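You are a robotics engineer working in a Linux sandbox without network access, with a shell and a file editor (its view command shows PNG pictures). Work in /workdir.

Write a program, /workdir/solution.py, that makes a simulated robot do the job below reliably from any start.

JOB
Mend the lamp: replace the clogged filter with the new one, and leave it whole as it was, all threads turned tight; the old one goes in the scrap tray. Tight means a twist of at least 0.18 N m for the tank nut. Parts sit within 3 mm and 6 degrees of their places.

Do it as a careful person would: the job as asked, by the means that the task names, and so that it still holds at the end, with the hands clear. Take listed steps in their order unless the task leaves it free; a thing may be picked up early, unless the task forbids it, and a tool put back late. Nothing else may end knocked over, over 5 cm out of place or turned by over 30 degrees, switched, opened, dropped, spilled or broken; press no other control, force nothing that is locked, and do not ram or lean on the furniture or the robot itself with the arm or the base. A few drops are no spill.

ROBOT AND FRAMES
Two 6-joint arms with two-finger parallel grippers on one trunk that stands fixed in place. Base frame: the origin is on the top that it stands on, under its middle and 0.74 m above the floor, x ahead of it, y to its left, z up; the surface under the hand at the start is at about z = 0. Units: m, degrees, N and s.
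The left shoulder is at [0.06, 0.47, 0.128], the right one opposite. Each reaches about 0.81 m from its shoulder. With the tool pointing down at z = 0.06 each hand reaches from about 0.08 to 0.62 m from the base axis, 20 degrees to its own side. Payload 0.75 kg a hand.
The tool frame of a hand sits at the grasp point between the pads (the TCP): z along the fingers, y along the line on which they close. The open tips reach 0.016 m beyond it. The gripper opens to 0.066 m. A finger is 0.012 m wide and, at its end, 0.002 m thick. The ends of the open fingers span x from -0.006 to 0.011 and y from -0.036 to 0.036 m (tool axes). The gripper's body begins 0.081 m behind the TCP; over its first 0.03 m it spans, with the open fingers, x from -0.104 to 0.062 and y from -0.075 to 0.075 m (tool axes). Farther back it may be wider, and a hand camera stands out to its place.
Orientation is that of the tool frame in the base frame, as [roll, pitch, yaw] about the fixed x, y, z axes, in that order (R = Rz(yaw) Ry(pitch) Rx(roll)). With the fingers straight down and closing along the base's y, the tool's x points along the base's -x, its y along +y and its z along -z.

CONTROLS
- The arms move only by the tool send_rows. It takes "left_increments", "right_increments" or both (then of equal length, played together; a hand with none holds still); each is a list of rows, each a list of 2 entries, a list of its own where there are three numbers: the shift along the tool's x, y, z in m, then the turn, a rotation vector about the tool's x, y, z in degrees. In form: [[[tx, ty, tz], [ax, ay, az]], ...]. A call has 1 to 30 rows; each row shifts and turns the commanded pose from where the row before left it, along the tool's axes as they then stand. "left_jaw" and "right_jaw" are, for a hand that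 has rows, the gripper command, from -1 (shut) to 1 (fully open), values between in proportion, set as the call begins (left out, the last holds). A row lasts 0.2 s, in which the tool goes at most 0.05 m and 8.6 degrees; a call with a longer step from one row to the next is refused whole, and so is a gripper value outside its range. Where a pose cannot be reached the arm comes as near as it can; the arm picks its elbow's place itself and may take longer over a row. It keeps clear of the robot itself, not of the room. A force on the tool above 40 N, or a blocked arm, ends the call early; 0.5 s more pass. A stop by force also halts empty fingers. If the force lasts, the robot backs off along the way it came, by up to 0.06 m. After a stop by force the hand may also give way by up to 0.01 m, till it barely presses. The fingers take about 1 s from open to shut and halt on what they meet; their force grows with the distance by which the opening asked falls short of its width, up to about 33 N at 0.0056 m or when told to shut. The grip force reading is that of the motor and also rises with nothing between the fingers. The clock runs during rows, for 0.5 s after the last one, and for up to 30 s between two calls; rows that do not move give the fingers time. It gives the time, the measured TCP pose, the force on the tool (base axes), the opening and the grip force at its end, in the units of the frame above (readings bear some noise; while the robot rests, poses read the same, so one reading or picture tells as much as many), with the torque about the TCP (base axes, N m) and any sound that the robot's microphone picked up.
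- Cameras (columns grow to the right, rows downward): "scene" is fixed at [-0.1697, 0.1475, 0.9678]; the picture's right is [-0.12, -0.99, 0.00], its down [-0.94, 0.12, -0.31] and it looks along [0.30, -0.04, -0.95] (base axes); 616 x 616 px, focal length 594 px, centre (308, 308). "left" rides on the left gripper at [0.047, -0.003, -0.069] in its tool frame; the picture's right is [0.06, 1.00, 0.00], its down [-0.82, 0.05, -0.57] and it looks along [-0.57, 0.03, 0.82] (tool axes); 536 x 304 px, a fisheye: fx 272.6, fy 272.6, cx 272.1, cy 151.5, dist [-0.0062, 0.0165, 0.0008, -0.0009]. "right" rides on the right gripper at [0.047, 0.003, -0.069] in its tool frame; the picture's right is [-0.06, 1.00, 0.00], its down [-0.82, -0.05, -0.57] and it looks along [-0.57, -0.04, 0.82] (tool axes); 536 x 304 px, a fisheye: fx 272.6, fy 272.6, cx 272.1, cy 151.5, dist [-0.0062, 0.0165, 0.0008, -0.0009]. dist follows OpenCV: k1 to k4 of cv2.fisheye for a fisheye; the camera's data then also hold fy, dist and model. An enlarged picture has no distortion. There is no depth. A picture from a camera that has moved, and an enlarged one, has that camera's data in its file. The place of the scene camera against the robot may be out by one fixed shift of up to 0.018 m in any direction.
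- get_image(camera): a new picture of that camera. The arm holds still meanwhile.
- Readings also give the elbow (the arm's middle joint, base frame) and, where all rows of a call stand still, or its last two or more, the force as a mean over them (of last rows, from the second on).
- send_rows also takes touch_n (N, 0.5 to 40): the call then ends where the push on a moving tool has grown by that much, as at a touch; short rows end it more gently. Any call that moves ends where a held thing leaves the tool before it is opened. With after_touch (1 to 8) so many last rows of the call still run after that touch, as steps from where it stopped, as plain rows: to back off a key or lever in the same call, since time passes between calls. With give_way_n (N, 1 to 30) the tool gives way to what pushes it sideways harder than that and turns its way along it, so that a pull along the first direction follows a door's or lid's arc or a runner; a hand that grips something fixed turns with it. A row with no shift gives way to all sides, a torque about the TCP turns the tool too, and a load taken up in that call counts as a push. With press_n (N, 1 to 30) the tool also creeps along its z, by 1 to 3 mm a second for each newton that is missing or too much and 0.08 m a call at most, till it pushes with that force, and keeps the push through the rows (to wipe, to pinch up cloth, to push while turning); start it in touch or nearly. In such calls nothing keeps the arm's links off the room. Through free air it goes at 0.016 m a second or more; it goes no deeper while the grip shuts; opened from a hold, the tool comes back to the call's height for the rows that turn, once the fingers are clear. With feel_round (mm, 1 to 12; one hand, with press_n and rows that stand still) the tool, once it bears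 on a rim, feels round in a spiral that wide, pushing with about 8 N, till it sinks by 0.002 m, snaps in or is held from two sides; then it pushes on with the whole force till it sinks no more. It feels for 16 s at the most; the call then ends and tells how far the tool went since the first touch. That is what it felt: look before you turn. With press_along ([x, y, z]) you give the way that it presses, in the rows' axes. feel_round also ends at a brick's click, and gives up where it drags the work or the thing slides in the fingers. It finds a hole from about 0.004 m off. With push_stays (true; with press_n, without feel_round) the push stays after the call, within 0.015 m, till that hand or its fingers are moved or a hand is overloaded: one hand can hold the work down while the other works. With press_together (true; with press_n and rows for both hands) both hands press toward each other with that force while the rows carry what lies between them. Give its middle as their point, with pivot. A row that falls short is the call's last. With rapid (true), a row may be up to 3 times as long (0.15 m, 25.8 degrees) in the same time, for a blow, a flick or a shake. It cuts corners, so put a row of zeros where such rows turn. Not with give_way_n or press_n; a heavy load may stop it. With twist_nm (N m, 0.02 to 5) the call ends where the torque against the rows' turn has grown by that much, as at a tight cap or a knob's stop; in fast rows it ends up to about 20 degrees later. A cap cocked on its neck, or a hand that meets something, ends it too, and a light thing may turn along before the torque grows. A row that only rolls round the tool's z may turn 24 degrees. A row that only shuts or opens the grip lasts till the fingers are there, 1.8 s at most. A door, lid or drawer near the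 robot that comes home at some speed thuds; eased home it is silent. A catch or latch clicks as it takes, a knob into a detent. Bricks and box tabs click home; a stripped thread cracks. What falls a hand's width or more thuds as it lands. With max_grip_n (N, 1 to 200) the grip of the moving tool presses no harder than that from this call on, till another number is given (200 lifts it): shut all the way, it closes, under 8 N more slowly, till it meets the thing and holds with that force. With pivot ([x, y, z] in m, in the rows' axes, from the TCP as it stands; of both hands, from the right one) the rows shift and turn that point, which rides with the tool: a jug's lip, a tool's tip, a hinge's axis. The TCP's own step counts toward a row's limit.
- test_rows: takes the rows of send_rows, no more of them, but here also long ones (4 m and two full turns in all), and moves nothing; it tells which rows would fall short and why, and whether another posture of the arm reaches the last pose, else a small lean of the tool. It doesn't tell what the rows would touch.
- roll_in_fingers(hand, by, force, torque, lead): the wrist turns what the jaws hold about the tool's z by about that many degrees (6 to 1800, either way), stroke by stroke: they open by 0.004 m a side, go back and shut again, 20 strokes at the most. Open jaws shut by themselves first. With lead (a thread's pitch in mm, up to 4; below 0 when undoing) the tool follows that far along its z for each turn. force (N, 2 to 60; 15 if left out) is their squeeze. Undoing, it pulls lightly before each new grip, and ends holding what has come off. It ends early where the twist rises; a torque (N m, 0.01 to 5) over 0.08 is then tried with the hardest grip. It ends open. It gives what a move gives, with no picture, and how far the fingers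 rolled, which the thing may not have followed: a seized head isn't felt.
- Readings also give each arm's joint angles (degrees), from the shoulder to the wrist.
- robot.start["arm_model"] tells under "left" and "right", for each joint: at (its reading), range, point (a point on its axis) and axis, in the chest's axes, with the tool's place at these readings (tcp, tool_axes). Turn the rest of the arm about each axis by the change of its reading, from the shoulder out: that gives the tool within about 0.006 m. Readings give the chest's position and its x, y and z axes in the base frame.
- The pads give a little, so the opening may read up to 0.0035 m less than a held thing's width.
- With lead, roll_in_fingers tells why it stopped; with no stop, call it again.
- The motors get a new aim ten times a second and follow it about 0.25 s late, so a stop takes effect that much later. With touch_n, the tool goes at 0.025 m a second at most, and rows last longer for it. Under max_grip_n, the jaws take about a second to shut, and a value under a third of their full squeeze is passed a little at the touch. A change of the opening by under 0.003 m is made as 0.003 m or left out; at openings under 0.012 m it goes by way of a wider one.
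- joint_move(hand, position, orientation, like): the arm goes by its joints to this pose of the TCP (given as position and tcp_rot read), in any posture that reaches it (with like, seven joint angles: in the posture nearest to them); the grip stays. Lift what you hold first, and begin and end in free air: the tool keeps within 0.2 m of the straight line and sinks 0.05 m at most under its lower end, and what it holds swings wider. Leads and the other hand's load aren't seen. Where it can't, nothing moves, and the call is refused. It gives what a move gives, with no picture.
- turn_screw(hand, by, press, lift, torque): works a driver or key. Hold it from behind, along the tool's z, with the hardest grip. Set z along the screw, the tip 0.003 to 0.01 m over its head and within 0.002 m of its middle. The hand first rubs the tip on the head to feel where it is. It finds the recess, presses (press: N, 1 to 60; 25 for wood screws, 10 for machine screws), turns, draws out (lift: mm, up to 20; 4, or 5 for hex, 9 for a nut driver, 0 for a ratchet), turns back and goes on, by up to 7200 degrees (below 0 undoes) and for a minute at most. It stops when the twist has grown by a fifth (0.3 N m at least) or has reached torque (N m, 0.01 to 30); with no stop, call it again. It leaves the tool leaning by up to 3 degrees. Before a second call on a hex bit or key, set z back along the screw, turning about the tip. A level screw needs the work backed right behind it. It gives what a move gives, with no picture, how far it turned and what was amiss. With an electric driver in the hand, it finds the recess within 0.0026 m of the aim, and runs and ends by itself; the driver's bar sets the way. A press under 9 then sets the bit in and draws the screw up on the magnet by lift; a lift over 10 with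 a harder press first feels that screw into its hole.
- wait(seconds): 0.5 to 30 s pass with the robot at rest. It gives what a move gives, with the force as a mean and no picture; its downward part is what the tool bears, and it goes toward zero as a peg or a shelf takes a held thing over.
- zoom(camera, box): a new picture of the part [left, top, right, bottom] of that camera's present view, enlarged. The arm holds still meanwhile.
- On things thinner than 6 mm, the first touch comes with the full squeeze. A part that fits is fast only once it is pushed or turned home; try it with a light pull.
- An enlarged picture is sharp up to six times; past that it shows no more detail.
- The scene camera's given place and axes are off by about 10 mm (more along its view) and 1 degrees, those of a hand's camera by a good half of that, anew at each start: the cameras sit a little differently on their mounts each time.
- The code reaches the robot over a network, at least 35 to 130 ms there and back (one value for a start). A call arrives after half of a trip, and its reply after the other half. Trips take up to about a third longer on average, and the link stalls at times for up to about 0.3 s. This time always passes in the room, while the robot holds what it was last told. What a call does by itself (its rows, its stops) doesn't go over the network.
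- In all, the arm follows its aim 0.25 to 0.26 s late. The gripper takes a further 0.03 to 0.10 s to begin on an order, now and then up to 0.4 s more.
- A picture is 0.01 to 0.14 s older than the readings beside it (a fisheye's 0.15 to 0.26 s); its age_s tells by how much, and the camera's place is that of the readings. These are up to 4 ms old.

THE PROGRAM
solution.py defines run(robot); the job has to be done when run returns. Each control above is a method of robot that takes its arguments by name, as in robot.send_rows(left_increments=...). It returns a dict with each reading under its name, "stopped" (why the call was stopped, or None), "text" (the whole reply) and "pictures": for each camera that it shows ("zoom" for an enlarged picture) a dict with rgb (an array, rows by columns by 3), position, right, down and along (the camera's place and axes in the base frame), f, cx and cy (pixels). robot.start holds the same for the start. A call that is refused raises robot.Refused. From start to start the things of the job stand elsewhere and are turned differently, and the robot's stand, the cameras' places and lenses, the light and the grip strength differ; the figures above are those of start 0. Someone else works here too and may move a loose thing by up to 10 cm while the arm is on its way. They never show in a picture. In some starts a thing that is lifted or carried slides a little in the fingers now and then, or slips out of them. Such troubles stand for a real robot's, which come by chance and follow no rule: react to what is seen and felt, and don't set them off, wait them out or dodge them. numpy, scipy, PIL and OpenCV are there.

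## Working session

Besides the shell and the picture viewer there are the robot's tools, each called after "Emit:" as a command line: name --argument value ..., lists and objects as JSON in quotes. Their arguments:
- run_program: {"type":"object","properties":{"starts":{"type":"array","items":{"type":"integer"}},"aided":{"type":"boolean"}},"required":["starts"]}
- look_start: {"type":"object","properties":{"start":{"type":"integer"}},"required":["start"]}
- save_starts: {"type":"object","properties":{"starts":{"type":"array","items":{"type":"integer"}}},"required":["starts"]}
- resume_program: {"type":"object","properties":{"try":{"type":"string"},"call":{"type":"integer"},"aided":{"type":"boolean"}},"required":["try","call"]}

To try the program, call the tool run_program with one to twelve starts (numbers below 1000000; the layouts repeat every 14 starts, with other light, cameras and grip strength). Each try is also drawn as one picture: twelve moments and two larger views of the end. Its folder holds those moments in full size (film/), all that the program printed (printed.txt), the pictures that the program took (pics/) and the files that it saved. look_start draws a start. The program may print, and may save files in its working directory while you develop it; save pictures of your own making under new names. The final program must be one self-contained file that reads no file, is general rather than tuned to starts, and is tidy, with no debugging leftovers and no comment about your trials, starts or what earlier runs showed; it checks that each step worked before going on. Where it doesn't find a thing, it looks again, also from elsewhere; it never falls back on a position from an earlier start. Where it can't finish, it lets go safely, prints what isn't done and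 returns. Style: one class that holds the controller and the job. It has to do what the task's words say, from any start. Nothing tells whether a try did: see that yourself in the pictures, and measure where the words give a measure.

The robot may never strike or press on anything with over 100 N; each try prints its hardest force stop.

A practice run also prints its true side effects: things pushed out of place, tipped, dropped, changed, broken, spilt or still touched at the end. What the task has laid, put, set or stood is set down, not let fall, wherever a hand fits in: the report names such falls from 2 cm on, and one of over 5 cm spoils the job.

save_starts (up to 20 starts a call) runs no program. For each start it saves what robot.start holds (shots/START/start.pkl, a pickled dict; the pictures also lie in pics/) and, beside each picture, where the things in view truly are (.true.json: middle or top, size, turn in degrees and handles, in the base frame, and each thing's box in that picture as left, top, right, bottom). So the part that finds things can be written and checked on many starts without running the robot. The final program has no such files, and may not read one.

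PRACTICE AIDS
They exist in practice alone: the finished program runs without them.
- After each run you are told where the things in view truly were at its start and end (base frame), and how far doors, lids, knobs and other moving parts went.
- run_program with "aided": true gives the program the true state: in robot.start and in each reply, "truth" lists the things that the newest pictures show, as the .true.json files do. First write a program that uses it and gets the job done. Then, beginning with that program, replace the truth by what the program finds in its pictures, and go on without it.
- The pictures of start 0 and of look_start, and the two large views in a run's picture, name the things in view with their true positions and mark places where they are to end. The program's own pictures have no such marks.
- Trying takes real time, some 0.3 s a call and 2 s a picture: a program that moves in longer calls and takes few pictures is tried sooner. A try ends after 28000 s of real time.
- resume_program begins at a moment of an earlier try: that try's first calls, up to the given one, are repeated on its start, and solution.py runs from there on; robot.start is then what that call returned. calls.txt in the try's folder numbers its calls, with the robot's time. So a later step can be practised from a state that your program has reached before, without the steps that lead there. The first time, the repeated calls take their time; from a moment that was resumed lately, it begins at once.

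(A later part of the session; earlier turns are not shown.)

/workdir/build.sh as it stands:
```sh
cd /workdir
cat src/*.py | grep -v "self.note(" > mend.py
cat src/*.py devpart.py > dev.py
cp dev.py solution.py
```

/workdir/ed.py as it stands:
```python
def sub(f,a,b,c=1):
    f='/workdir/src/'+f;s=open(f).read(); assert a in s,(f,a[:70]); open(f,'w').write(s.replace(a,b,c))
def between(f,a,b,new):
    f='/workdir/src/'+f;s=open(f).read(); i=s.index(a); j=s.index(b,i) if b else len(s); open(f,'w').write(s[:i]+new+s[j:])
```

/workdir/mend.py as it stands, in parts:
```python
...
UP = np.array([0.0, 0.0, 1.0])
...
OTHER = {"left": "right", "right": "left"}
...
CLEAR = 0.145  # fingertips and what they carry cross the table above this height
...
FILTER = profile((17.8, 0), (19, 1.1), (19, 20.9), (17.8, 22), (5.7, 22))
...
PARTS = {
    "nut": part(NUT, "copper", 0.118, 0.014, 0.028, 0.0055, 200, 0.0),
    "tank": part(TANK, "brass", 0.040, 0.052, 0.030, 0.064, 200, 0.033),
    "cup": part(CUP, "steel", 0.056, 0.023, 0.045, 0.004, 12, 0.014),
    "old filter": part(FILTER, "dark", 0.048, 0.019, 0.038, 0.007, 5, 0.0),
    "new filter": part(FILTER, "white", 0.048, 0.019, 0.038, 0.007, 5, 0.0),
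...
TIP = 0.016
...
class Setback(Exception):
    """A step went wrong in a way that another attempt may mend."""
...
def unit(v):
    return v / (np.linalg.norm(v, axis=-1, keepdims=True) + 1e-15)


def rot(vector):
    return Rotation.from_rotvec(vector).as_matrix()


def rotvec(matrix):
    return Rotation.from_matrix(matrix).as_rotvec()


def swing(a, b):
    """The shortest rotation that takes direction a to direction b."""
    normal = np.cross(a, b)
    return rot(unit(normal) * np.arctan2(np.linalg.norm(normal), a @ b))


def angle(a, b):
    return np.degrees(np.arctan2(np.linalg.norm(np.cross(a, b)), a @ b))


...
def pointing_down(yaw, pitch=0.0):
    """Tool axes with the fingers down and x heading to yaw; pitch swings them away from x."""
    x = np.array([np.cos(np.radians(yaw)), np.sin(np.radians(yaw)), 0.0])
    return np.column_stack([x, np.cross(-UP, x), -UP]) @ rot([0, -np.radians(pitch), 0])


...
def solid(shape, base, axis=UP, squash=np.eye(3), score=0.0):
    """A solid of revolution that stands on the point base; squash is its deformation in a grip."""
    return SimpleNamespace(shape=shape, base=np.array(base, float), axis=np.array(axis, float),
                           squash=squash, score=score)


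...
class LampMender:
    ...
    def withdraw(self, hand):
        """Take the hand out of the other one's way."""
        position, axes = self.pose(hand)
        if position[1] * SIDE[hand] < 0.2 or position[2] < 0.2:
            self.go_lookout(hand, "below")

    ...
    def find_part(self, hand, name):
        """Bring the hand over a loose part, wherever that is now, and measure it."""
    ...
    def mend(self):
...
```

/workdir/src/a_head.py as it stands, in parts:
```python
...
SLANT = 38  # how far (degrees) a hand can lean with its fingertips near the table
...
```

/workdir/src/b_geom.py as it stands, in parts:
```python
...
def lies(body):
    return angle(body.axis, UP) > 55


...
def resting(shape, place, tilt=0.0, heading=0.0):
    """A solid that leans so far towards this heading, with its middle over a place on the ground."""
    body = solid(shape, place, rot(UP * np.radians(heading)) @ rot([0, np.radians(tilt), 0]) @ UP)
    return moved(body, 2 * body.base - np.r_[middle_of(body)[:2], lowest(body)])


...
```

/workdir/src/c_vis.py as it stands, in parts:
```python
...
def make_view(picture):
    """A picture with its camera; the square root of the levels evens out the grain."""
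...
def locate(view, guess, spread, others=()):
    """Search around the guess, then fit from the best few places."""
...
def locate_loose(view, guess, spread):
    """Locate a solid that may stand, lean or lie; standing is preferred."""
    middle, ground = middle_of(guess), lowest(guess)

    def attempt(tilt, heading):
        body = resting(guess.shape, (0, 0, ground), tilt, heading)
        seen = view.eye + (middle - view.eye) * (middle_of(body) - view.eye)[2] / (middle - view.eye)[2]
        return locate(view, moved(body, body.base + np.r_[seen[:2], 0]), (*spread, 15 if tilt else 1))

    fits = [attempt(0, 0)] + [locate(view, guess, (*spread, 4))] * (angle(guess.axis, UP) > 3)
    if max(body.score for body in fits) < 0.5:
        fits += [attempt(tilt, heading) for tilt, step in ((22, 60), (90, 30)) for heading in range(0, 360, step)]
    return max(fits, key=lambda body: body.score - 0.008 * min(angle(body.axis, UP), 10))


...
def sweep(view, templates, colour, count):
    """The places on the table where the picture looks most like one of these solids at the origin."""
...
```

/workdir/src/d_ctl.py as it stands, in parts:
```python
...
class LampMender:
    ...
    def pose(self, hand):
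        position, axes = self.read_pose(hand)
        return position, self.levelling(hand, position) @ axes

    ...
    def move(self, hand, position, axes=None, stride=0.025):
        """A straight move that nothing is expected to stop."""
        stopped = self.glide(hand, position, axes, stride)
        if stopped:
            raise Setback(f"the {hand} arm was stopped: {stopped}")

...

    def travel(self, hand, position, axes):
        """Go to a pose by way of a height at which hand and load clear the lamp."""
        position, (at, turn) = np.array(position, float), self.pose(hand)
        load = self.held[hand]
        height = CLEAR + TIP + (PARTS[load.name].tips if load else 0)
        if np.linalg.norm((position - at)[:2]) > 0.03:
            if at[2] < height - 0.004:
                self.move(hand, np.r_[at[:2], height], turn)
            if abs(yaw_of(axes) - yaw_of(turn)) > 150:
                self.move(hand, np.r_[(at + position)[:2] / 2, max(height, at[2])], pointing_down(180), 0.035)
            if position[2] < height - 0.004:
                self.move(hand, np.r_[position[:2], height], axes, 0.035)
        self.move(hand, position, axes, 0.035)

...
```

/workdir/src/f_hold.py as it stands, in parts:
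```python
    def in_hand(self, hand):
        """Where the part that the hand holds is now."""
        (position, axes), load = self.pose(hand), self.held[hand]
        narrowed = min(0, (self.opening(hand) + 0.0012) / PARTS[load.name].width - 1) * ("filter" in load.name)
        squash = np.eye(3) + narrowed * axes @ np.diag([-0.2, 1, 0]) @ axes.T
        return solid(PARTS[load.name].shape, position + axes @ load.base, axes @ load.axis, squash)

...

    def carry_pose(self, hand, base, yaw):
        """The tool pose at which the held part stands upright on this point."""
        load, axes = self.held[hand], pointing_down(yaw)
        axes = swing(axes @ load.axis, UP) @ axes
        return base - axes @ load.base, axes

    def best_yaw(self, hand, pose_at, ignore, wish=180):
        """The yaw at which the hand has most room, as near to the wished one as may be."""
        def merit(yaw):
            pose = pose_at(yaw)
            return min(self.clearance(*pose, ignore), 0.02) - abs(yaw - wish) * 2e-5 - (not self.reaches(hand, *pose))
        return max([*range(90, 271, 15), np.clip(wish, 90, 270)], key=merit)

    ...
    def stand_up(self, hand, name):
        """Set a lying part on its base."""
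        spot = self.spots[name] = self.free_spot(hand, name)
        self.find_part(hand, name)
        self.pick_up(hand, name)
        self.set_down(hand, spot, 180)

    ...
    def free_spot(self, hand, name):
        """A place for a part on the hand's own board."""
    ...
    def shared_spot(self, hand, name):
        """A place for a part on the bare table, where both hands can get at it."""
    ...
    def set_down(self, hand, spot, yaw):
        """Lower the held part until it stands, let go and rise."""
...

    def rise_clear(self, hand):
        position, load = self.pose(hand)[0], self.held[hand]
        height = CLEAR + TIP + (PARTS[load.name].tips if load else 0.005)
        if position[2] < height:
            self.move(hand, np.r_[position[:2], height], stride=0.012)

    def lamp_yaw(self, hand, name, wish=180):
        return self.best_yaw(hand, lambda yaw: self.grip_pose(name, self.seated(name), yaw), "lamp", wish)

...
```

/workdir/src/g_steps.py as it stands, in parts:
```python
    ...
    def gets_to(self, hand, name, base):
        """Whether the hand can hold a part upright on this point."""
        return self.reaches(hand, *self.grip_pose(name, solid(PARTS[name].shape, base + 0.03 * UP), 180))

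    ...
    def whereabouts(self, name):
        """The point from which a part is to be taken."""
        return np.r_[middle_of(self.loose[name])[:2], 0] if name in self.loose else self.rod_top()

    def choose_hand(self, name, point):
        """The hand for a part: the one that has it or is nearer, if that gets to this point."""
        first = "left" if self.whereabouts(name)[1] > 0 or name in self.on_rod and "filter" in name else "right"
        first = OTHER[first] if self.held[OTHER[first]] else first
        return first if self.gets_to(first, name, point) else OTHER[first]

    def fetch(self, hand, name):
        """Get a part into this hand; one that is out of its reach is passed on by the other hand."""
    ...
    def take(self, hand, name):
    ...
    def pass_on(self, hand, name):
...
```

```bash
cd /workdir && cat src/g_steps.py src/z_run.py devpart.py ed.py; ls; ls runs | tail -20
```

```text
    # ---- the steps

    def gets_to(self, hand, name, base):
        """Whether the hand can hold a part upright on this point."""
        return self.reaches(hand, *self.grip_pose(name, solid(PARTS[name].shape, base + 0.03 * UP), 180))

    def rod_top(self):
        return np.r_[self.lamp.base[:2], ROD_TOP - 0.008]

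    def whereabouts(self, name):
        """The point from which a part is to be taken."""
        return np.r_[middle_of(self.loose[name])[:2], 0] if name in self.loose else self.rod_top()

    def choose_hand(self, name, point):
        """The hand for a part: the one that has it or is nearer, if that gets to this point."""
        first = "left" if self.whereabouts(name)[1] > 0 or name in self.on_rod and "filter" in name else "right"
        first = OTHER[first] if self.held[OTHER[first]] else first
        return first if self.gets_to(first, name, point) else OTHER[first]

    def fetch(self, hand, name):
        """Get a part into this hand; one that is out of its reach is passed on by the other hand."""
        for _ in range(4):
            if self.held[hand]:
                return
            if name in self.loose:
                self.find_part(hand, name)
            if self.held[OTHER[hand]] or not self.gets_to(hand, name, self.whereabouts(name)):
                self.pass_on(OTHER[hand], name)
            else:
                self.take(hand, name)
        raise Setback(f"the {name} cannot be got hold of")

    def take(self, hand, name):
        if name in self.on_rod:
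            self.take_off(hand, name)
        elif lies(self.loose[name]):
            self.stand_up(hand, name)
        else:
            if name == "tank":
                self.tank_turn = wrap(self.headings[name] - self.measure_heading(hand, self.loose[name]))
            self.pick_up(hand, name)

    def pass_on(self, hand, name):
        if not self.held[hand]:
            self.spots[name] = self.shared_spot(hand, name)
            if name in self.loose:
                self.find_part(hand, name)
            self.take(hand, name)
        if self.held[hand]:
            self.withdraw(OTHER[hand])
            self.set_down(hand, self.spots[name], 180)

    def put_aside(self, name):
        hand = "right" if self.gets_to("right", name, self.whereabouts(name)) and not self.held["left"] else "left"
        hand = "right" if self.held["right"] else hand
        if not self.held[hand]:
            self.spots[name] = self.free_spot(hand, name)
        self.fetch(hand, name)
        self.set_down(hand, self.spots[name], 180)

    def scrap(self, name):
        hand = self.choose_hand(name, (self.tray or self.find_tray("left")).middle)
        self.fetch(hand, name)
        tray = self.find_tray(hand)
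        self.set_down(hand, tray.middle, np.degrees(np.arctan2(tray.long[1], tray.long[0])) % 180 + 90)
        tray = self.find_tray(hand)
        offset = middle_of(self.loose[name]) - tray.middle
        if np.any(np.abs([offset @ tray.long, offset @ np.cross(UP, tray.long)]) > TRAY_SIZE / 2 - 0.02):
            raise Setback(f"the {name} is not in the tray")

    def put_back(self, name):
        if self.on_rod.get(name) == PARTS[name].seat:
            return
        hand = self.choose_hand(name, self.rod_top())
        self.fetch(hand, name)
        wish = self.held[hand].yaw + self.tank_turn if name == "tank" else 180
        self.put_on(hand, self.lamp_yaw(hand, name, wish))
        self.let_go[name] = hand, self.in_hand(hand)
        self.release(hand)
        self.rise_clear(hand)
        self.settle(name)
        if self.on_rod.get(name) != PARTS[name].seat:
            raise Setback(f"the {name} does not sit on the lamp")

    def aim_reflector(self, name, tolerance):
        """Turn the tank, or by its tight nut the whole lamp, until the reflector faces the way it
        did before that part was taken off."""
        hand = self.choose_hand(name, self.rod_top())
        for _ in range(6):
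            self.find_lamp(hand)
            turn = np.clip(wrap(self.headings[name] - self.measure_heading(hand, self.seated("tank"))), -50, 50)
            if abs(turn) < tolerance:
                return
            body = self.reach_for(hand, name, self.seated(name), self.lamp_yaw(hand, name) - turn / 2)
            self.grasp(hand, name, body)
            (position, axes), spin = self.pose(hand), rot(body.axis * np.radians(turn))
            self.move(hand, position + 0.005 * UP, axes, 0.003)
            position, axes = body.base + spin @ (position - body.base), spin @ axes
            self.move(hand, position + 0.005 * UP, axes)
            self.lower(hand, position, axes)
            self.release(hand)
            self.rise_clear(hand)
        raise Setback("the reflector does not keep its heading")

    def screw_on(self, name):
        hand = self.choose_hand(name, self.rod_top())
        if name in self.on_rod:
            self.find_lamp(hand)
            nut = self.reach_for(hand, name, self.seated(name), STROKE[1])
        else:
            self.fetch(hand, name)
            self.put_on(hand, STROKE[1])
            nut, self.on_rod[name] = self.in_hand(hand), self.misfit[2]
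            self.lamp = solid(stack(self.on_rod), along(nut, -self.misfit[2]))
        if self.nut_gap() > 0.0005:
            nut = self.run_down(hand, nut)
        for _ in range(8):
            if self.tighten(hand, nut):
                self.release(hand)
                self.rise_clear(hand)
                return
            nut = self.regrip(hand, nut, STROKE[1])
        raise Setback("the nut is not tight yet")

    def recover(self):
        """After a setback: free the hands, and find out where the lamp is and what has left them."""
        for hand in SIDE:
            self.command[hand] = self.joints(hand)
            if not self.held[hand] or self.held[hand].name in self.on_rod:
                self.held[hand] = None
                self.set_jaw(hand, FULL_OPENING)
            self.rise_clear(hand)
        for name, (hand, _) in list(self.let_go.items()):
            self.withdraw(hand)
            self.start_watch(OTHER[hand], self.bearings(OTHER[hand])[-1])
            self.settle(name)

    def persist(self, step, *arguments):
        """Try a step until it has worked; returns whether it has."""
        for attempt in range(ATTEMPTS):
            try:
                if attempt:
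                    self.recover()
                step(*arguments)
                return True
            except (Setback, ValueError, self.robot.Refused) as setback:
                print(f"Setback: {setback}.")
        return False

    def clear_hands(self):
        """Set down whatever is still held, and take both hands away."""
        for hand, load in self.held.items():
            if load:
                self.set_down(hand, self.free_spot(hand, load.name), 180)
        for hand in SIDE:
            self.withdraw(hand)

    def mend(self):
        steps = [("find the lamp", self.survey),
                 ("find the new filter", self.find_part, "left", "new filter"),
                 ("take the nut off", self.put_aside, "nut"),
                 ("take the tank off", self.put_aside, "tank"),
                 ("take the cup off", self.put_aside, "cup"),
                 ("lay the clogged filter in the scrap tray", self.scrap, "old filter"),
                 ("put the new filter on", self.put_back, "new filter"),
                 ("put the cup back", self.put_back, "cup"),
                 ("put the tank back", self.put_back, "tank"),
                 ("turn the tank as it was", self.aim_reflector, "tank", 2.5),
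                 ("screw the nut on tight", self.screw_on, "nut"),
                 ("turn the lamp as it was", self.aim_reflector, "nut", 15)]
        while steps and self.persist(*steps[0][1:]):
            self.note("done", "left", None, [], steps[0][0])
            steps.pop(0)
        self.persist(self.clear_hands)
        print("Not done: " + "; ".join(step[0] for step in steps) + "." if steps else "The lamp is mended.")

def run(robot):
    LampMender(robot).mend()


# ======================= development only
import sys,pickle,copy,traceback
np.set_printoptions(precision=1,suppress=True,linewidth=190)
def mm(x): return np.round(np.asarray(x)*1000,1)
def draw(v,bodies):
    im=(255*(v.rgb/255.)**.7).astype(np.uint8).copy()
    im[v.free==0]//=2;im[v.free==0,2]+=40
    for k,b in enumerate(bodies):
        P,_=outline(b,v.eye,7*np.linalg.norm(v.eye-b.base)/v.focal,[o for o in bodies if o is not b])
        if len(P):
          for u in project(v,P):
            if np.abs(u).max()<5000: cv2.circle(im,(int(round(u[0]*8)),int(round(u[1]*8))),6,[(0,255,0),(0,255,255),(255,0,255)][k%3],-1,cv2.LINE_AA,3)
        cv2.putText(im,'%.2f'%b.score,(5+60*k,im.shape[0]-8),0,.6,(0,255,0),2)
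    return im
def slim(v):
    v=copy.copy(v);v.image=None;v.responses={};return v
def fat(v):
    v.image=np.sqrt(v.rgb.astype(np.float32)+6);return v
NAMES=('carbide pot','water tank','tank nut','filter cup','filter','clogged filter')
TRUE={'nut':'tank nut','cup':'filter cup','tank':'water tank','new filter':'filter','old filter':'clogged filter'}
def fmt(a): return [round(float(x),2) if np.ndim(x)==0 and not isinstance(x,str) else x for x in a]
class Dev(LampMender):
    k=0;dump=()
    def __init__(s,robot):
        s.n=0;super().__init__(robot)
    def call(s,c,**k):
        s.n+=1
        try: return super().call(c,**k)
        finally:
            t=s.extra()
            if c=='send_rows' and t and 'touch_n' not in k and 'twist_nm' not in k: print(s.n,'TEXT',t[:200])
    def recover(s):
        print(s.n,'RECOVER',s.tr(),[(h,mm(s.pose(h)[0])) for h in SIDE]);s.save('recover');super().recover()
    def thing(s,name):
        for t in s.state.get('truth',[]):
            if t['name']==name and 'centre' in t: return t
    def note(s,tag,hand,view,bodies,*a):
        if tag=='done':
            print(s.n,'DONE',*a,s.tr());s.save(a[0][-8:].replace(' ','_'));return
        if view is None:
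            if tag=='misfit': print(s.n,'  M',*a,'Fz %.0f'%s.state[hand+'_force'][2],s.true_misfit(hand))
            elif tag=='miss': print('   miss',*fmt(a))
            else: print(s.n,tag,hand[0],s.ft(hand),*fmt(a),s.extra()[:18])
            return
        s.k+=1
        if tag in s.dump: pickle.dump((slim(view),bodies,s.pose(hand),s.opening(hand)),open('n%03d_%s.pkl'%(s.k,tag),'wb'))
        cv2.imwrite('n%03d_%s.jpg'%(s.k,tag),draw(view,bodies)[:,:,::-1])
        if tag=='weigh': print(s.n,'n%d'%s.k,'w %.2f %.2f'%(bodies[0].score,bodies[1].score),*a);return
        print(s.n,'n%d'%s.k,tag,hand[0],*['| %.2f %s t%s'%(b.score,mm(b.base),np.degrees(b.axis[:2])) for b in bodies],*fmt(a))
    def tr(s):
        if 'truth' not in s.robot.start: return ''
        s.n+=1;s.state.update(s.robot.get_image(camera='scene'))
        return ' '.join('%s %d %d %d y%d t%s;'%(n[:3]+n[-1],*mm(t['centre']),t['yaw'],t['tilt']) for n in NAMES for t in [s.thing(n)] if t)
    def true_misfit(s,hand):
        name=s.held[hand].name;t=s.thing(TRUE[name]);p=s.thing('carbide pot')
        if not(t and p): return ''
        return 'TRUE %s t%s'%(mm(np.array(t['centre'])-p['centre']+[0,0,.064-PARTS[name].height/2]),t['tilt'])
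    def ft(s,h): return 'p %s F %s Tz %.2f w %.1f g %.0f'%(mm(s.pose(h)[0]),np.array(s.state[h+'_force']),s.state[h+'_torque'][2],s.opening(h)*1000,s.state[h+'_grasp_force'])
    def extra(s): return '; '.join(l for l in s.state['text'].split('\n') if l and not l.startswith(('left_','right_','chest','t:','truth')) and 'joints allow' not in l)
    def save(s,name):
        pickle.dump({k:v for k,v in s.__dict__.items() if k not in('robot','state')},open('snap_%d_%s.pkl'%(s.n,name),'wb'))
def restore(robot,name):
    b=Dev.__new__(Dev);b.__dict__.update(pickle.load(open(name,'rb')))
    b.robot=robot;b.state=dict(robot.start);b.call('wait',seconds=.5);return b
def go(robot,b=None,fn=None):
    out=sys.stdout;log=open('log.txt','w')
    class Tee:
        line=''
        def write(t,x):
            log.write(x);t.line+=x
            if x.endswith('\n'):
                if any(k in t.line for k in('Setback','ERROR','mended','Not done')): out.write(t.line[:160].rstrip()+'\n')
                t.line='';log.flush()
        def flush(t): log.flush()
    sys.stdout=Tee()
    b=b or Dev(robot)
    try: (fn or b.mend)()
    except Exception as e:
        print('ERROR',b.n,repr(e),[f.name for f in traceback.extract_tb(e.__traceback__)][2:]);traceback.print_exc(file=log)
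    log.close();sys.stdout=out
def run(robot):
    go(robot)
def sub(f,a,b,c=1):
    f='/workdir/src/'+f;s=open(f).read(); assert a in s,(f,a[:70]); open(f,'w').write(s.replace(a,b,c))
def between(f,a,b,new):
    f='/workdir/src/'+f;s=open(f).read(); i=s.index(a); j=s.index(b,i) if b else len(s); open(f,'w').write(s[:i]+new+s[j:])
__pycache__
build.sh
clk.py
dev.py
devpart.py
ed.py
lib.py
m1.png
m2.png
m_cup.png
m_filt.png
m_nut.png
mend.py
mont.py
mot.py
pics
plot.py
runs
s_survey.py
shapes.py
shots
snap_ank_on.pkl
snap_bare.pkl
snap_cup_on.pkl
snap_free-20.pkl
snap_free-69.pkl
snap_nut-2.pkl
snap_nut-7.pkl
snap_off-20.pkl
snap_scrapped.pkl
snap_ter_on.pkl
solution.py
src
start0
t1.py
t2.py
t3.pkl
t3.py
t4.py
t5.py
t6.py
t7.py
t8.py
t9.py
t_main.py
vis.py
022_start0
023_start5
024_start0
024_start5
025_start0
026_start0
027_start0
028_start0
029_start0
030_start0
031_start0
031_start1
031_start11
031_start13
032_start13
033_start101
033_start102
033_start103
033_start104
034_start101
```

```bash
cd /workdir && cat > e1.py <<'EOF'
from ed import *
sub('d_ctl.py','''        position, (at, turn) = np.array(position, float), self.pose(hand)
        load = self.held[hand]
        height = CLEAR + TIP + (PARTS[load.name].tips if load else 0)
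        if np.linalg.norm((position - at)[:2]) > 0.03:
''','''        position, (at, turn), height = np.array(position, float), self.pose(hand), self.safe_height(hand)
        if np.linalg.norm((position - at)[:2]) > 0.03 or angle(turn[:, 2], axes[:, 2]) > 45:
''')
sub('d_ctl.py','''    def travel(self, hand, position, axes):
        """Go to a pose by way of a height at which hand and load clear the lamp."""
''','''    def safe_height(self, hand):
        """The height of the tool at which hand and load clear the lamp."""
        load = self.held[hand]
        return CLEAR + TIP + (PARTS[load.name].tips + 0.02 * lies(self.in_hand(hand)) if load else 0)

    def rise_clear(self, hand):
        position = self.pose(hand)[0]
        if position[2] < self.safe_height(hand):
            self.move(hand, np.r_[position[:2], self.safe_height(hand) + 0.002], stride=0.012)

    def travel(self, hand, position, axes):
        """Go to a pose by way of the safe height."""
''')
between('f_hold.py','    def rise_clear(self, hand):','    def lamp_yaw','')
between('f_hold.py','    def carry_pose(','    def best_yaw','''    def carry_pose(self, hand, base, yaw):
        """The tool pose at which the held part stands on this point, as upright as the hand can hold it."""
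        load, axes = self.held[hand], pointing_down(yaw)
        righting = rotvec(swing(axes @ load.axis, UP))
        tilt = max(np.linalg.norm(righting) - np.radians(SLANT), 0)
        axes = rot(righting - unit(righting) * tilt) @ axes
        return base + UP * PARTS[load.name].shape[0, 0] * np.sin(tilt) - axes @ load.base, axes

''')
sub('f_hold.py','spot = self.spots[name] = self.free_spot(hand, name)','spot = self.free_spot(hand, name)')
between('g_steps.py','    def choose_hand(','    def fetch','''    def choose_hand(self, name, point):
        """The hand that has a part or is nearer to it, unless only the other one gets to this point.
        On the lamp, the filters are the left hand's and the other parts the right one's."""
        leftward = "filter" in name if name in self.on_rod else self.whereabouts(name)[1] > 0
        first = "left" if self.held["left"] or leftward and not self.held["right"] else "right"
        return first if self.gets_to(first, name, point) else OTHER[first]

''')
between('g_steps.py','    def fetch(','    def take(','''    def fetch(self, hand, name):
        """Get a part into this hand; one that is out of its reach is passed on by the other hand."""
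        for _ in range(4):
            if name in self.loose:
                self.find_part(hand, name)
            if self.held[OTHER[hand]] or not (self.held[hand] or self.gets_to(hand, name, self.whereabouts(name))):
                self.pass_on(OTHER[hand], name)
            elif not self.held[hand]:
                self.take(hand, name)
            if self.held[hand]:
                return
        raise Setback(f"the {name} cannot be got hold of")

''')
between('g_steps.py','    def pass_on(','    def scrap','''    def pass_on(self, hand, name):
        """Put a part where the other hand can take it."""
        spot = self.shared_spot(hand, name)
        if name in self.loose:
            self.find_part(hand, name)
        if not self.held[hand]:
            self.take(hand, name)
        if self.held[hand]:
            self.withdraw(OTHER[hand])
            self.set_down(hand, spot, 180)

    def put_aside(self, name):
        hand = self.choose_hand(name, self.whereabouts(name))
        if not (self.held[hand] and (hand, name) in self.spots):
            self.spots[hand, name] = self.free_spot(hand, name)
        self.fetch(hand, name)
        self.set_down(hand, self.spots[hand, name], 180)

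''')
EOF
python3 e1.py && sh build.sh && python3 -m pyflakes mend.py 2>&1 | head; python3 -c "import mend"; wc -l mend.py
```

```text
python3.13: No module named pyflakes
1663 mend.py
```

Emit:
run_program --starts '[103,109,105,106]'

```text
start 103: the program ran to its end; ended at 59 s after 44 calls; force stops 0; side effects: none; picture: runs/035_start103/film.png
truly, at the start (base frame, m): carbide pot middle [0.156, -0.057, 0.064], turned -87.0 degrees; filter middle [0.013, 0.145, 0.021], turned 134.0 degrees; water tank middle [0.151, -0.057, 0.079], turned -87.0 degrees; tank nut middle [0.156, -0.057, 0.125], turned -87.0 degrees; scrap tray top [0.246, 0.193, 0.004], turned -89.0 degrees; carbide lamp leaflet middle [0.328, -0.187, 0.133], turned -88.0 degrees; scrap tray middle [0.246, 0.193, 0.011], turned -89.0 degrees; carbide lamp parts board middle [0.06, -0.242, 0.005], turned -86.0 degrees; carbide lamp parts board middle [0.018, 0.2, 0.005], turned -86.0 degrees
truly, at the end (base frame, m): carbide pot middle [0.156, -0.057, 0.064], turned -87.0 degrees; filter middle [0.013, 0.145, 0.021], turned 134.0 degrees; water tank middle [0.151, -0.057, 0.079], turned -87.0 degrees; tank nut middle [0.156, -0.057, 0.125], turned -87.0 degrees; scrap tray top [0.246, 0.193, 0.004], turned -89.0 degrees; carbide lamp parts board middle [0.018, 0.2, 0.005], turned -86.0 degrees; carbide lamp parts board middle [0.06, -0.242, 0.005], turned -86.0 degrees; carbide lamp leaflet middle [0.328, -0.187, 0.133], turned -88.0 degrees; scrap tray middle [0.246, 0.193, 0.011], turned -89.0 degrees
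ERROR 44 TypeError("can't multiply sequence by non-int of type 'numpy.bool'") ['persist', 'find_part', 'search', 'scan', 'recognise', 'locate_loose']

start 109: the program ran to its end; ended at 58 s after 44 calls; force stops 0; side effects: none; picture: runs/035_start109/film.png
truly, at the start (base frame, m): carbide pot middle [0.115, -0.058, 0.064], turned -102.0 degrees; filter middle [0.148, 0.139, 0.021], turned -145.0 degrees; water tank middle [0.11, -0.057, 0.079], turned -102.0 degrees; tank nut middle [0.115, -0.058, 0.125], turned -102.0 degrees; scrap tray top [0.349, 0.203, 0.004], turned -119.0 degrees; carbide lamp leaflet middle [0.488, -0.143, 0.133], turned -83.0 degrees; scrap tray middle [0.349, 0.203, 0.011], turned -119.0 degrees; carbide lamp parts board middle [0.196, -0.254, 0.005], turned -98.0 degrees; carbide lamp parts board middle [0.107, 0.21, 0.005], turned -89.0 degrees
truly, at the end (base frame, m): carbide pot middle [0.115, -0.058, 0.064], turned -102.0 degrees; filter middle [0.148, 0.139, 0.021], turned -145.0 degrees; water tank middle [0.11, -0.057, 0.079], turned -102.0 degrees; tank nut middle [0.115, -0.058, 0.125], turned -102.0 degrees; scrap tray top [0.349, 0.203, 0.004], turned -119.0 degrees; carbide lamp parts board middle [0.107, 0.21, 0.005], turned -89.0 degrees; carbide lamp parts board middle [0.196, -0.254, 0.005], turned -98.0 degrees; scrap tray middle [0.349, 0.203, 0.011], turned -119.0 degrees; carbide lamp leaflet middle [0.488, -0.143, 0.133], turned -83.0 degrees
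ERROR 44 TypeError("can't multiply sequence by non-int of type 'numpy.bool'") ['persist', 'find_part', 'search', 'scan', 'recognise', 'locate_loose']

start 105: the program ran to its end; ended at 55 s after 44 calls; force stops 0; side effects: none; picture: runs/035_start105/film.png
truly, at the start (base frame, m): carbide pot middle [0.189, -0.047, 0.064], turned -95.0 degrees; filter middle [0.038, 0.173, 0.021], turned -8.0 degrees; water tank middle [0.183, -0.047, 0.079], turned -95.0 degrees; tank nut middle [0.189, -0.047, 0.125], turned -95.0 degrees; scrap tray top [0.314, 0.174, 0.004], turned -81.0 degrees; carbide lamp leaflet middle [0.437, -0.142, 0.133], turned -85.0 degrees; scrap tray middle [0.314, 0.174, 0.011], turned -81.0 degrees; carbide lamp parts board middle [0.136, -0.23, 0.005], turned -85.0 degrees; carbide lamp parts board middle [0.066, 0.231, 0.005], turned -110.0 degrees
truly, at the end (base frame, m): carbide pot middle [0.189, -0.047, 0.064], turned -95.0 degrees; filter middle [0.038, 0.173, 0.021], turned -8.0 degrees; water tank middle [0.183, -0.047, 0.079], turned -95.0 degrees; tank nut middle [0.189, -0.047, 0.125], turned -95.0 degrees; scrap tray top [0.314, 0.174, 0.004], turned -81.0 degrees; carbide lamp parts board middle [0.066, 0.231, 0.005], turned -110.0 degrees; carbide lamp parts board middle [0.136, -0.23, 0.005], turned -85.0 degrees; scrap tray middle [0.314, 0.174, 0.011], turned -81.0 degrees; carbide lamp leaflet middle [0.437, -0.142, 0.133], turned -85.0 degrees
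ERROR 44 TypeError("can't multiply sequence by non-int of type 'numpy.bool'") ['persist', 'find_part', 'search', 'scan', 'recognise', 'locate_loose']

start 106: the program ran to its end; ended at 58 s after 43 calls; force stops 0; side effects: none; picture: runs/035_start106/film.png
truly, at the start (base frame, m): carbide pot middle [0.199, 0.018, 0.064], turned -25.0 degrees; filter middle [0.028, 0.198, 0.021], turned 174.0 degrees; water tank middle [0.197, 0.013, 0.079], turned -25.0 degrees; tank nut middle [0.199, 0.018, 0.125], turned -25.0 degrees; scrap tray top [0.293, 0.214, 0.004], turned -88.0 degrees; scrap tray middle [0.293, 0.214, 0.011], turned -88.0 degrees; carbide lamp parts board middle [0.069, 0.243, 0.005], turned -100.0 degrees; carbide lamp parts board middle [0.13, -0.243, 0.005], turned -100.0 degrees; carbide lamp leaflet middle [0.433, -0.138, 0.133], turned -83.0 degrees
truly, at the end (base frame, m): carbide pot middle [0.199, 0.018, 0.064], turned -25.0 degrees; filter middle [0.028, 0.198, 0.021], turned 174.0 degrees; water tank middle [0.197, 0.013, 0.079], turned -25.0 degrees; tank nut middle [0.199, 0.018, 0.125], turned -25.0 degrees; scrap tray top [0.293, 0.214, 0.004], turned -88.0 degrees; carbide lamp parts board middle [0.13, -0.243, 0.005], turned -100.0 degrees; carbide lamp parts board middle [0.069, 0.243, 0.005], turned -100.0 degrees; scrap tray middle [0.293, 0.214, 0.011], turned -88.0 degrees; carbide lamp leaflet middle [0.433, -0.138, 0.133], turned -83.0 degrees
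ERROR 43 TypeError("can't multiply sequence by non-int of type 'numpy.bool'") ['persist', 'find_part', 'search', 'scan', 'recognise', 'locate_loose']
```

```bash
cd /workdir && cat > e1.py <<'EOF'
from ed import *
sub('c_vis.py','''    fits = [attempt(0, 0)] + [locate(view, guess, (*spread, 4))] * (angle(guess.axis, UP) > 3)
''','''    fits = [attempt(0, 0)]
    if angle(guess.axis, UP) > 3:
        fits.append(locate(view, guess, (*spread, 4)))
''')
EOF
python3 e1.py && sh build.sh && ls shots | head -30 && cat > t1.py <<'EOF'
from dev import *
import time
st=pickle.load(open('shots/0/start.pkl','rb'))
v=make_view(st['pictures']['left'])
g=solid(FILTER,(0.1,0.2,0.01))
t=time.time();b=locate_loose(v,g,(0.01,0.008));print(b.score,b.base,b.axis,time.time()-t)
t=time.time();r=sweep(v,[resting(FILTER,np.zeros(3),90,h) for h in range(0,180,20)],'white',4);print(len(r),time.time()-t)
EOF
python3 t1.py; python3 - <<'EOF'
import ast,builtins
src=open('/workdir/mend.py').read()
t=ast.parse(src)
names={n.id for n in ast.walk(t) if isinstance(n,ast.Name) and isinstance(n.ctx,ast.Load)}
defs={n.id for n in ast.walk(t) if isinstance(n,ast.Name) and isinstance(n.ctx,ast.Store)}|{n.name for n in ast.walk(t) if isinstance(n,(ast.FunctionDef,ast.ClassDef))}|{n.arg for n in ast.walk(t) if isinstance(n,ast.arg)}
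print('undefined',names-defs-set(dir(builtins)))
attrs={n.attr for n in ast.walk(t) if isinstance(n,ast.Attribute) and isinstance(n.value,ast.Name) and n.value.id=='self' and isinstance(n.ctx,ast.Load)}
sets={n.attr for n in ast.walk(t) if isinstance(n,ast.Attribute) and isinstance(n.ctx,ast.Store)}
print('undefined attrs',attrs-sets-defs)
print('unused',{n.name for n in ast.walk(t) if isinstance(n,ast.FunctionDef)}-names-attrs, defs-names-attrs)
EOF
```

```text
0
1
10
11
12
13
2
3
4
5
6
7
8
9
0.0 [0.1 0.2 0. ] [0. 0. 1.] 0.4772074222564697
4 2.7186150550842285
undefined {'SimpleNamespace', 'setback', 'cv2', 'Rotation', 'np'}
undefined attrs set()
unused {'mend', 'run', '__init__'} {'mend', '_', 'run', '__init__'}
```

Emit:
run_program --starts '[103,109,105,106]'

```text
start 103: the program ran to its end; ended at 802 s after 615 calls; force stops 6, the hardest at 44 N; side effects: none; picture: runs/036_start103/film.png
truly, at the start (base frame, m): carbide pot middle [0.156, -0.057, 0.064], turned -87.0 degrees; filter middle [0.013, 0.145, 0.021], turned 134.0 degrees; water tank middle [0.151, -0.057, 0.079], turned -87.0 degrees; tank nut middle [0.156, -0.057, 0.125], turned -87.0 degrees; scrap tray top [0.246, 0.193, 0.004], turned -89.0 degrees; carbide lamp leaflet middle [0.328, -0.187, 0.133], turned -88.0 degrees; scrap tray middle [0.246, 0.193, 0.011], turned -89.0 degrees; carbide lamp parts board middle [0.06, -0.242, 0.005], turned -86.0 degrees; carbide lamp parts board middle [0.018, 0.2, 0.005], turned -86.0 degrees
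truly, at the end (base frame, m): carbide pot middle [0.153, -0.061, 0.064], turned -81.0 degrees; filter middle [0.122, 0.078, 0.016], turned 106.0 degrees; filter cup middle [0.008, -0.267, 0.018], turned -79.0 degrees; water tank middle [0.111, -0.252, 0.049], turned -81.0 degrees; tank nut middle [-0.035, -0.209, 0.017], turned -14.0 degrees; clogged filter middle [0.247, 0.191, 0.015], turned -154.0 degrees; scrap tray top [0.246, 0.193, 0.004], turned -89.0 degrees; carbide lamp parts board middle [0.06, -0.242, 0.005], turned -86.0 degrees; carbide lamp leaflet middle [0.328, -0.187, 0.133], turned -88.0 degrees; carbide lamp parts board middle [0.018, 0.2, 0.005], turned -86.0 degrees; scrap tray middle [0.246, 0.193, 0.011], turned -89.0 degrees
Setback: the old filter does not stand where it was put.
Setback: the right arm was stopped: stopped in row 4 (right hand): the force on the tool passed its limit at 40 N (the readings are from after the stop) (hand o
Setback: the right arm was stopped: stopped in row 9 (right hand): the force on the tool passed its limit at 40 N (the readings are from after the stop) (hand o
Setback: the right arm was stopped: stopped in row 6 (right hand): the force on the tool passed its limit at 40 N (the readings are from after the stop) (hand o
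Setback: the right arm was stopped: stopped in row 5 (right hand): the force on the tool passed its limit at 40 N (the readings are from after the stop) (hand o
Setback: the right arm was stopped: stopped in row 4 (right hand): the force on the tool passed its limit at 40 N (the readings are from after the stop) (hand o
Setback: the left arm was stopped: stopped in row 4 (left hand): the force on the tool passed its limit at 44 N (the readings are from after the stop) (hand on
Setback: the new filter does not stand where it was put.
Not done: put the new filter on; put the cup back; put the tank back; turn the tank as it was; screw the nut on tight; turn the lamp as it was.

start 109: the program ran to its end; ended at 639 s after 539 calls; force stops 0; side effects: none; picture: runs/036_start109/film.png
truly, at the start (base frame, m): carbide pot middle [0.115, -0.058, 0.064], turned -102.0 degrees; filter middle [0.148, 0.139, 0.021], turned -145.0 degrees; water tank middle [0.11, -0.057, 0.079], turned -102.0 degrees; tank nut middle [0.115, -0.058, 0.125], turned -102.0 degrees; scrap tray top [0.349, 0.203, 0.004], turned -119.0 degrees; carbide lamp leaflet middle [0.488, -0.143, 0.133], turned -83.0 degrees; scrap tray middle [0.349, 0.203, 0.011], turned -119.0 degrees; carbide lamp parts board middle [0.196, -0.254, 0.005], turned -98.0 degrees; carbide lamp parts board middle [0.107, 0.21, 0.005], turned -89.0 degrees
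truly, at the end (base frame, m): carbide pot middle [0.112, -0.062, 0.064], turned -97.0 degrees; filter middle [0.148, 0.139, 0.021], turned -145.0 degrees; water tank middle [0.157, -0.209, 0.049], turned -98.0 degrees; tank nut middle [0.114, -0.264, 0.017], turned -132.0 degrees; clogged filter middle [0.099, 0.079, 0.011], turned -99.0 degrees; scrap tray top [0.349, 0.203, 0.004], turned -119.0 degrees; carbide lamp parts board middle [0.107, 0.21, 0.005], turned -89.0 degrees; scrap tray middle [0.349, 0.203, 0.011], turned -119.0 degrees; carbide lamp parts board middle [0.196, -0.254, 0.005], turned -98.0 degrees; carbide lamp leaflet middle [0.488, -0.143, 0.133], turned -83.0 degrees
Setback: the old filter does not stand where it was put.
Setback: the right hand cannot reach [0.1 0.1 0.2].
Setback: the right hand cannot reach [0.1 0.1 0.2].
Setback: the right hand cannot reach [0.1 0.1 0.2].
Setback: the right hand cannot reach [0.1 0.1 0.2].
Setback: the right hand cannot reach [0.1 0.1 0.2].
Setback: the right hand cannot reach [0.1 0.1 0.2].
Setback: the right hand cannot reach [0.1 0.1 0.2].
Setback: the right hand cannot reach [0.1 0.1 0.2].
Setback: the right hand cannot reach [0.1 0.1 0.2].
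Setback: the right hand cannot reach [0.1 0.1 0.2].
Setback: the right hand cannot reach [0.1 0.1 0.2].
Not done: lay the clogged filter in the scrap tray; put the new filter on; put the cup back; put the tank back; turn the tank as it was; screw the nut on tight;

start 105: the program ran to its end; ended at 1206 s after 1110 calls; force stops 0; side effects: none; picture: runs/036_start105/film.png
truly, at the start (base frame, m): carbide pot middle [0.189, -0.047, 0.064], turned -95.0 degrees; filter middle [0.038, 0.173, 0.021], turned -8.0 degrees; water tank middle [0.183, -0.047, 0.079], turned -95.0 degrees; tank nut middle [0.189, -0.047, 0.125], turned -95.0 degrees; scrap tray top [0.314, 0.174, 0.004], turned -81.0 degrees; carbide lamp leaflet middle [0.437, -0.142, 0.133], turned -85.0 degrees; scrap tray middle [0.314, 0.174, 0.011], turned -81.0 degrees; carbide lamp parts board middle [0.136, -0.23, 0.005], turned -85.0 degrees; carbide lamp parts board middle [0.066, 0.231, 0.005], turned -110.0 degrees
truly, at the end (base frame, m): carbide pot middle [0.188, -0.048, 0.064], turned -96.0 degrees; water tank middle [0.182, -0.048, 0.079], turned -97.0 degrees; tank nut middle [0.188, -0.048, 0.125], turned -90.0 degrees; clogged filter middle [0.314, 0.178, 0.015], turned 9.0 degrees; scrap tray top [0.315, 0.174, 0.004], turned -81.0 degrees; carbide lamp parts board middle [0.136, -0.229, 0.005], turned -85.0 degrees; carbide lamp parts board middle [0.066, 0.231, 0.005], turned -110.0 degrees; scrap tray middle [0.315, 0.174, 0.011], turned -81.0 degrees; carbide lamp leaflet middle [0.437, -0.142, 0.133], turned -85.0 degrees
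The lamp is mended.

start 106: the program ran to its end; ended at 1338 s after 1172 calls; force stops 0; side effects: none; picture: runs/036_start106/film.png
truly, at the start (base frame, m): carbide pot middle [0.199, 0.018, 0.064], turned -25.0 degrees; filter middle [0.028, 0.198, 0.021], turned 174.0 degrees; water tank middle [0.197, 0.013, 0.079], turned -25.0 degrees; tank nut middle [0.199, 0.018, 0.125], turned -25.0 degrees; scrap tray top [0.293, 0.214, 0.004], turned -88.0 degrees; scrap tray middle [0.293, 0.214, 0.011], turned -88.0 degrees; carbide lamp parts board middle [0.069, 0.243, 0.005], turned -100.0 degrees; carbide lamp parts board middle [0.13, -0.243, 0.005], turned -100.0 degrees; carbide lamp leaflet middle [0.433, -0.138, 0.133], turned -83.0 degrees
truly, at the end (base frame, m): carbide pot middle [0.195, 0.017, 0.064], turned -25.0 degrees; water tank middle [0.192, 0.013, 0.079], turned -25.0 degrees; tank nut middle [0.195, 0.017, 0.125], turned 116.0 degrees; clogged filter middle [0.296, 0.218, 0.015], turned -107.0 degrees; scrap tray top [0.293, 0.214, 0.004], turned -88.0 degrees; carbide lamp parts board middle [0.13, -0.243, 0.005], turned -100.0 degrees; carbide lamp parts board middle [0.069, 0.243, 0.005], turned -100.0 degrees; scrap tray middle [0.293, 0.214, 0.011], turned -88.0 degrees; carbide lamp leaflet middle [0.433, -0.138, 0.133], turned -83.0 degrees
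The lamp is mended.
```

```bash
cd /workdir && awk '/DONE take the cup off/{f=1} f' runs/036_start103/log.txt | grep -v "  M \| w 0\.\|miss " | cut -c1-230 | head -90
```

```text
415 DONE take the cup off 
425 n106 shared l | 0.00 [128.   68.    1.7] t[0. 0.]
429 n107 recognise r | 0.58 [158.4 -70.3   0.3] t[-1.6  0.1] lamp 0.71
433 n108 recognise l | 0.66 [135.9 -56.   -5.8] t[1.8 1.4] lamp 0.89
437 n109 track r | 0.57 [157.9 -70.2   0.5] t[-0.2  0. ] | 0.68 [157.8 -71.   48.4] t[-0.2 -0. ]
440 n110 track r | 0.64 [157.5 -70.    0.8] t[ 0.1 -0. ] | 0.67 [157.6 -70.8  48.6] t[-0. -0.]
443 n111 track r | 0.61 [157.9 -69.8   0.9] t[-0.2  0. ] | 0.65 [157.9 -70.5  48.7] t[-0.2  0. ]
446 n112 hold r | 0.61 [158.6 -71.   48.3] t[-0.1  0. ] [ 0.5 -0.1 -0.4]
450 n114 hold r | 0.62 [157.5 -71.5  65.8] t[-0.2  0.1] [ 0.1  0.  -0.3]
454 n116 hold r | 0.63 [157.2 -71.9  84. ] t[0.1 0.1] [-0.1  0.   0.2]
458 n118 hold r | 0.65 [157.2 -71.9 103. ] t[-0.2 -0.2] [ 0.  -0.  -0.1]
462 n120 hold r | 0.68 [156.9 -72.1 121.4] t[-0.1  0.1] [ 0.1  0.  -0.1]
466 n122 hold r | 0.67 [155.6 -71.1 139.4] t[ 0.1 -0. ] [-0. -0.  0.]
468 n124 hold r | 0.67 [155.6 -71.1 139.4] t[ 0.1 -0. ] [-0.  0. -0.]
475 n125 hold r | 0.69 [128.3  70.4  26.1] t[-0.4 -0.2] [-0.3  0.1 -0.6]
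476 touch r p [128.8  69.7  43.3] F [ -2.9 -14.8  -3. ] Tz -0.01 w 34.6 g 7 19.25 stopped in row 3 (
477 touch r p [129.3  70.7  43.4] F [ 1.1 -2.9 -0.6] Tz 0.01 w 34.6 g 7 19.35 stopped in row 4 (
478 touch r p [129.1  70.5  44.2] F [ -2.8 -16.6  -2.6] Tz 0.02 w 34.6 g 7 20.15 stopped in row 2 (
482 n126 recognise r | 0.23 [122.8  67.   14.2] t[ 0.4 -0.1] old filter 0.75
Setback: the old filter does not stand where it was put.
482 RECOVER  [('left', array([119.7, 239.4, 239.2])), ('right', array([128.5,  71.2,  96. ]))]
489 n127 recognise l | 0.64 [135.5  85.8   0.6] t[ -1.5 -17. ] old filter 0.97
493 n128 track l | 0.60 [136.6  87.    4.1] t[ -1.6 -16.8]
496 n129 track l | 0.60 [136.5  87.    4.4] t[ -1.7 -16.8]
499 n130 track l | 0.49 [136.3  87.5   4.5] t[ -1.6 -16.7]
503 n131 hold l | 0.57 [136.8  89.1  29.9] t[ -1.4 -16.3] [ 0.1  0.7 -0.1]
511 n132 hold l | 0.61 [258.3 198.7  21.7] t[-0.1 -0. ] [ 0.1  0.  -1. ]
512 touch l p [257.3 198.7  24.4] F [ 1.4 -1.2 -1.8] Tz -0.02 w 35.6 g 4 0.26 stopped in row 9 (
516 n133 recognise l | 0.74 [256.2 198.6   1.8] t[-0.1  0.5] old filter 0.58
520 DONE lay the clogged filter in the scrap tray 
523 n134 recognise r | 0.51 [ 20.8 132.8  11.8] t[ 0.  -0.4] new filter 0.57
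526 n135 shared l | 0.00 [128.   68.   -4.7] t[0. 0.]
530 n136 recognise l | 0.72 [ 31.7 148.    5.5] t[-0.1 -0.1] new filter 0.57
534 n137 track l | 0.81 [ 30.8 150.8   5.9] t[ 0.3 -0.1]
537 n138 track l | 0.77 [ 30.6 151.1   5.9] t[ 0.3 -0.1]
540 n139 track l | 0.78 [ 30.4 151.6   5.9] t[ 0.5 -0.1]
544 n140 hold l | 0.71 [ 30.6 153.7  30.7] t[ 0.7 -0.2] [ 0.8  0.7 -0. ]
549 n141 hold l | 0.69 [130.1  67.6  18.1] t[-0.1 -0.2] [-0.4 -0.3 -1.1]
550 touch l p [131.8  66.5  17.6] F [ 0.4  1.9 -0.8] Tz -0.01 w 34.2 g 4 -0.68 stopped in row 10 
554 n142 recognise l | 0.78 [128.7  65.7  -4.6] t[-0.   0.2] new filter 0.54
559 n143 recognise r | 0.60 [122.3  47.5   1.7] t[-0.5  0.3] new filter 0.97
563 n144 track r | 0.76 [122.   48.2   0.8] t[-0.3 -0. ]
566 n145 track r | 0.72 [122.4  48.3   1. ] t[-0.4 -0.1]
570 n146 hold r | 0.56 [122.5  47.5  26.3] t[0.1 0.4] [-0.  0. -0.]
574 n147 recognise l | 0.15 [154.  -75.2  13.8] t[-0.2 -0.6] lamp 0.0
575 TEXT right hand out of reach, approached as far as the arm can: row 3 (row 3: the arm would meet the other arm; short by 0.007 m and 0.0 degrees); stops so far: 1, the hardest at 40 N; stopped in row 4 (ri
Setback: the right arm was stopped: stopped in row 4 (right hand): the force on the tool passed its limit at 40 N (the readings are from after the stop) (hand on the other arm); the commanded pose is now the measured one.
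575 RECOVER  [('left', array([ 98.5,  81.8, 157. ])), ('right', array([123.6,  31.3,  50.5]))]
576 TEXT stops so far: 1, the hardest at 40 N
577 TEXT stops so far: 1, the hardest at 40 N
578 TEXT stops so far: 2, the hardest at 40 N; stopped in row 9 (right hand): the force on the tool passed its limit at 40 N (the readings are from after the stop) (hand on the other arm); the commanded pose i
Setback: the right arm was stopped: stopped in row 9 (right hand): the force on the tool passed its limit at 40 N (the readings are from after the stop) (hand on the other arm); the commanded pose is now the measured one.
578 RECOVER  [('left', array([100.7,  80.5, 199. ])), ('right', array([124.9,  21.6,  95.6]))]
579 TEXT stops so far: 2, the hardest at 40 N
580 TEXT stops so far: 3, the hardest at 40 N; stopped in row 6 (right hand): the force on the tool passed its limit at 40 N (the readings are from after the stop) (hand on the other arm); the commanded pose i
Setback: the right arm was stopped: stopped in row 6 (right hand): the force on the tool passed its limit at 40 N (the readings are from after the stop) (hand on the other arm); the commanded pose is now the measured one.
580 RECOVER  [('left', array([101.3,  77.8, 221.1])), ('right', array([125.4,  13.7, 122. ]))]
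581 TEXT stops so far: 3, the hardest at 40 N
582 TEXT stops so far: 4, the hardest at 40 N; stopped in row 5 (right hand): the force on the tool passed its limit at 40 N (the readings are from after the stop) (hand on the other arm); the commanded pose i
Setback: the right arm was stopped: stopped in row 5 (right hand): the force on the tool passed its limit at 40 N (the readings are from after the stop) (hand on the other arm); the commanded pose is now the measured one.
582 RECOVER  [('left', array([101.9,  78. , 234.1])), ('right', array([126.5,   9.5, 133.3]))]
583 TEXT stops so far: 4, the hardest at 40 N
584 TEXT stops so far: 5, the hardest at 40 N; stopped in row 4 (right hand): the force on the tool passed its limit at 40 N (the readings are from after the stop) (hand on the other arm); the commanded pose i
Setback: the right arm was stopped: stopped in row 4 (right hand): the force on the tool passed its limit at 40 N (the readings are from after the stop) (hand on the other arm); the commanded pose is now the measured one.
584 RECOVER  [('left', array([102.3,  78. , 247.7])), ('right', array([126.8,   5.9, 153. ]))]
585 TEXT stops so far: 5, the hardest at 40 N
586 TEXT stops so far: 5, the hardest at 40 N
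587 TEXT stops so far: 6, the hardest at 44 N; stopped in row 4 (left hand): the force on the tool passed its limit at 44 N (the readings are from after the stop) (hand on the other arm); the commanded pose is
Setback: the left arm was stopped: stopped in row 4 (left hand): the force on the tool passed its limit at 44 N (the readings are from after the stop) (hand on the other arm); the commanded pose is now the measured one.
588 TEXT right hand out of reach, approached as far as the arm can: row 1 (row 1: the arm would meet the other arm; short by 0.011 m and 1.0 degrees); stops so far: 6, the hardest at 44 N
589 TEXT stops so far: 6, the hardest at 44 N
592 TEXT stops so far: 6, the hardest at 44 N
595 TEXT stops so far: 6, the hardest at 44 N
598 TEXT stops so far: 6, the hardest at 44 N
600 n148 shared l | 0.00 [128.   68.    1.7] t[0. 0.]
601 TEXT stops so far: 6, the hardest at 44 N
602 TEXT stops so far: 6, the hardest at 44 N
604 n149 hold r | 0.56 [129.1  68.6  23.1] t[-0.1  0.1] [-0.1 -0.6 -1.2]
605 touch r p [129.8  68.7  41.4] F [ -2.8 -15.3  -2.4] Tz -0.06 w 33.5 g 4 17.62 stops so far: 6, t
606 touch r p [129.7  69.3  41.9] F [-1.2 -9.6 -2.7] Tz -0.01 w 33.5 g 4 18.12 stops so far: 6, t
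607 touch r p [130.   70.   40.5] F [-1.3 -7.8 -2.9] Tz 0.02 w 33.5 g 4 16.72 stops so far: 6, t
608 TEXT stops so far: 6, the hardest at 44 N
609 TEXT stops so far: 6, the hardest at 44 N
611 n150 recognise r | 0.25 [123.9  67.   15.5] t[-0.5  0.2] new filter 0.7
Setback: the new filter does not stand where it was put.
611 RECOVER  [('left', array([124. , 252.4, 252.3])), ('right', array([129.6,  70. ,  93.1]))]
612 TEXT stops so far: 6, the hardest at 44 N
613 TEXT stops so far: 6, the hardest at 44 N
614 TEXT stops so far: 6, the hardest at 44 N
615 TEXT stops so far: 6, the hardest at 44 N
```

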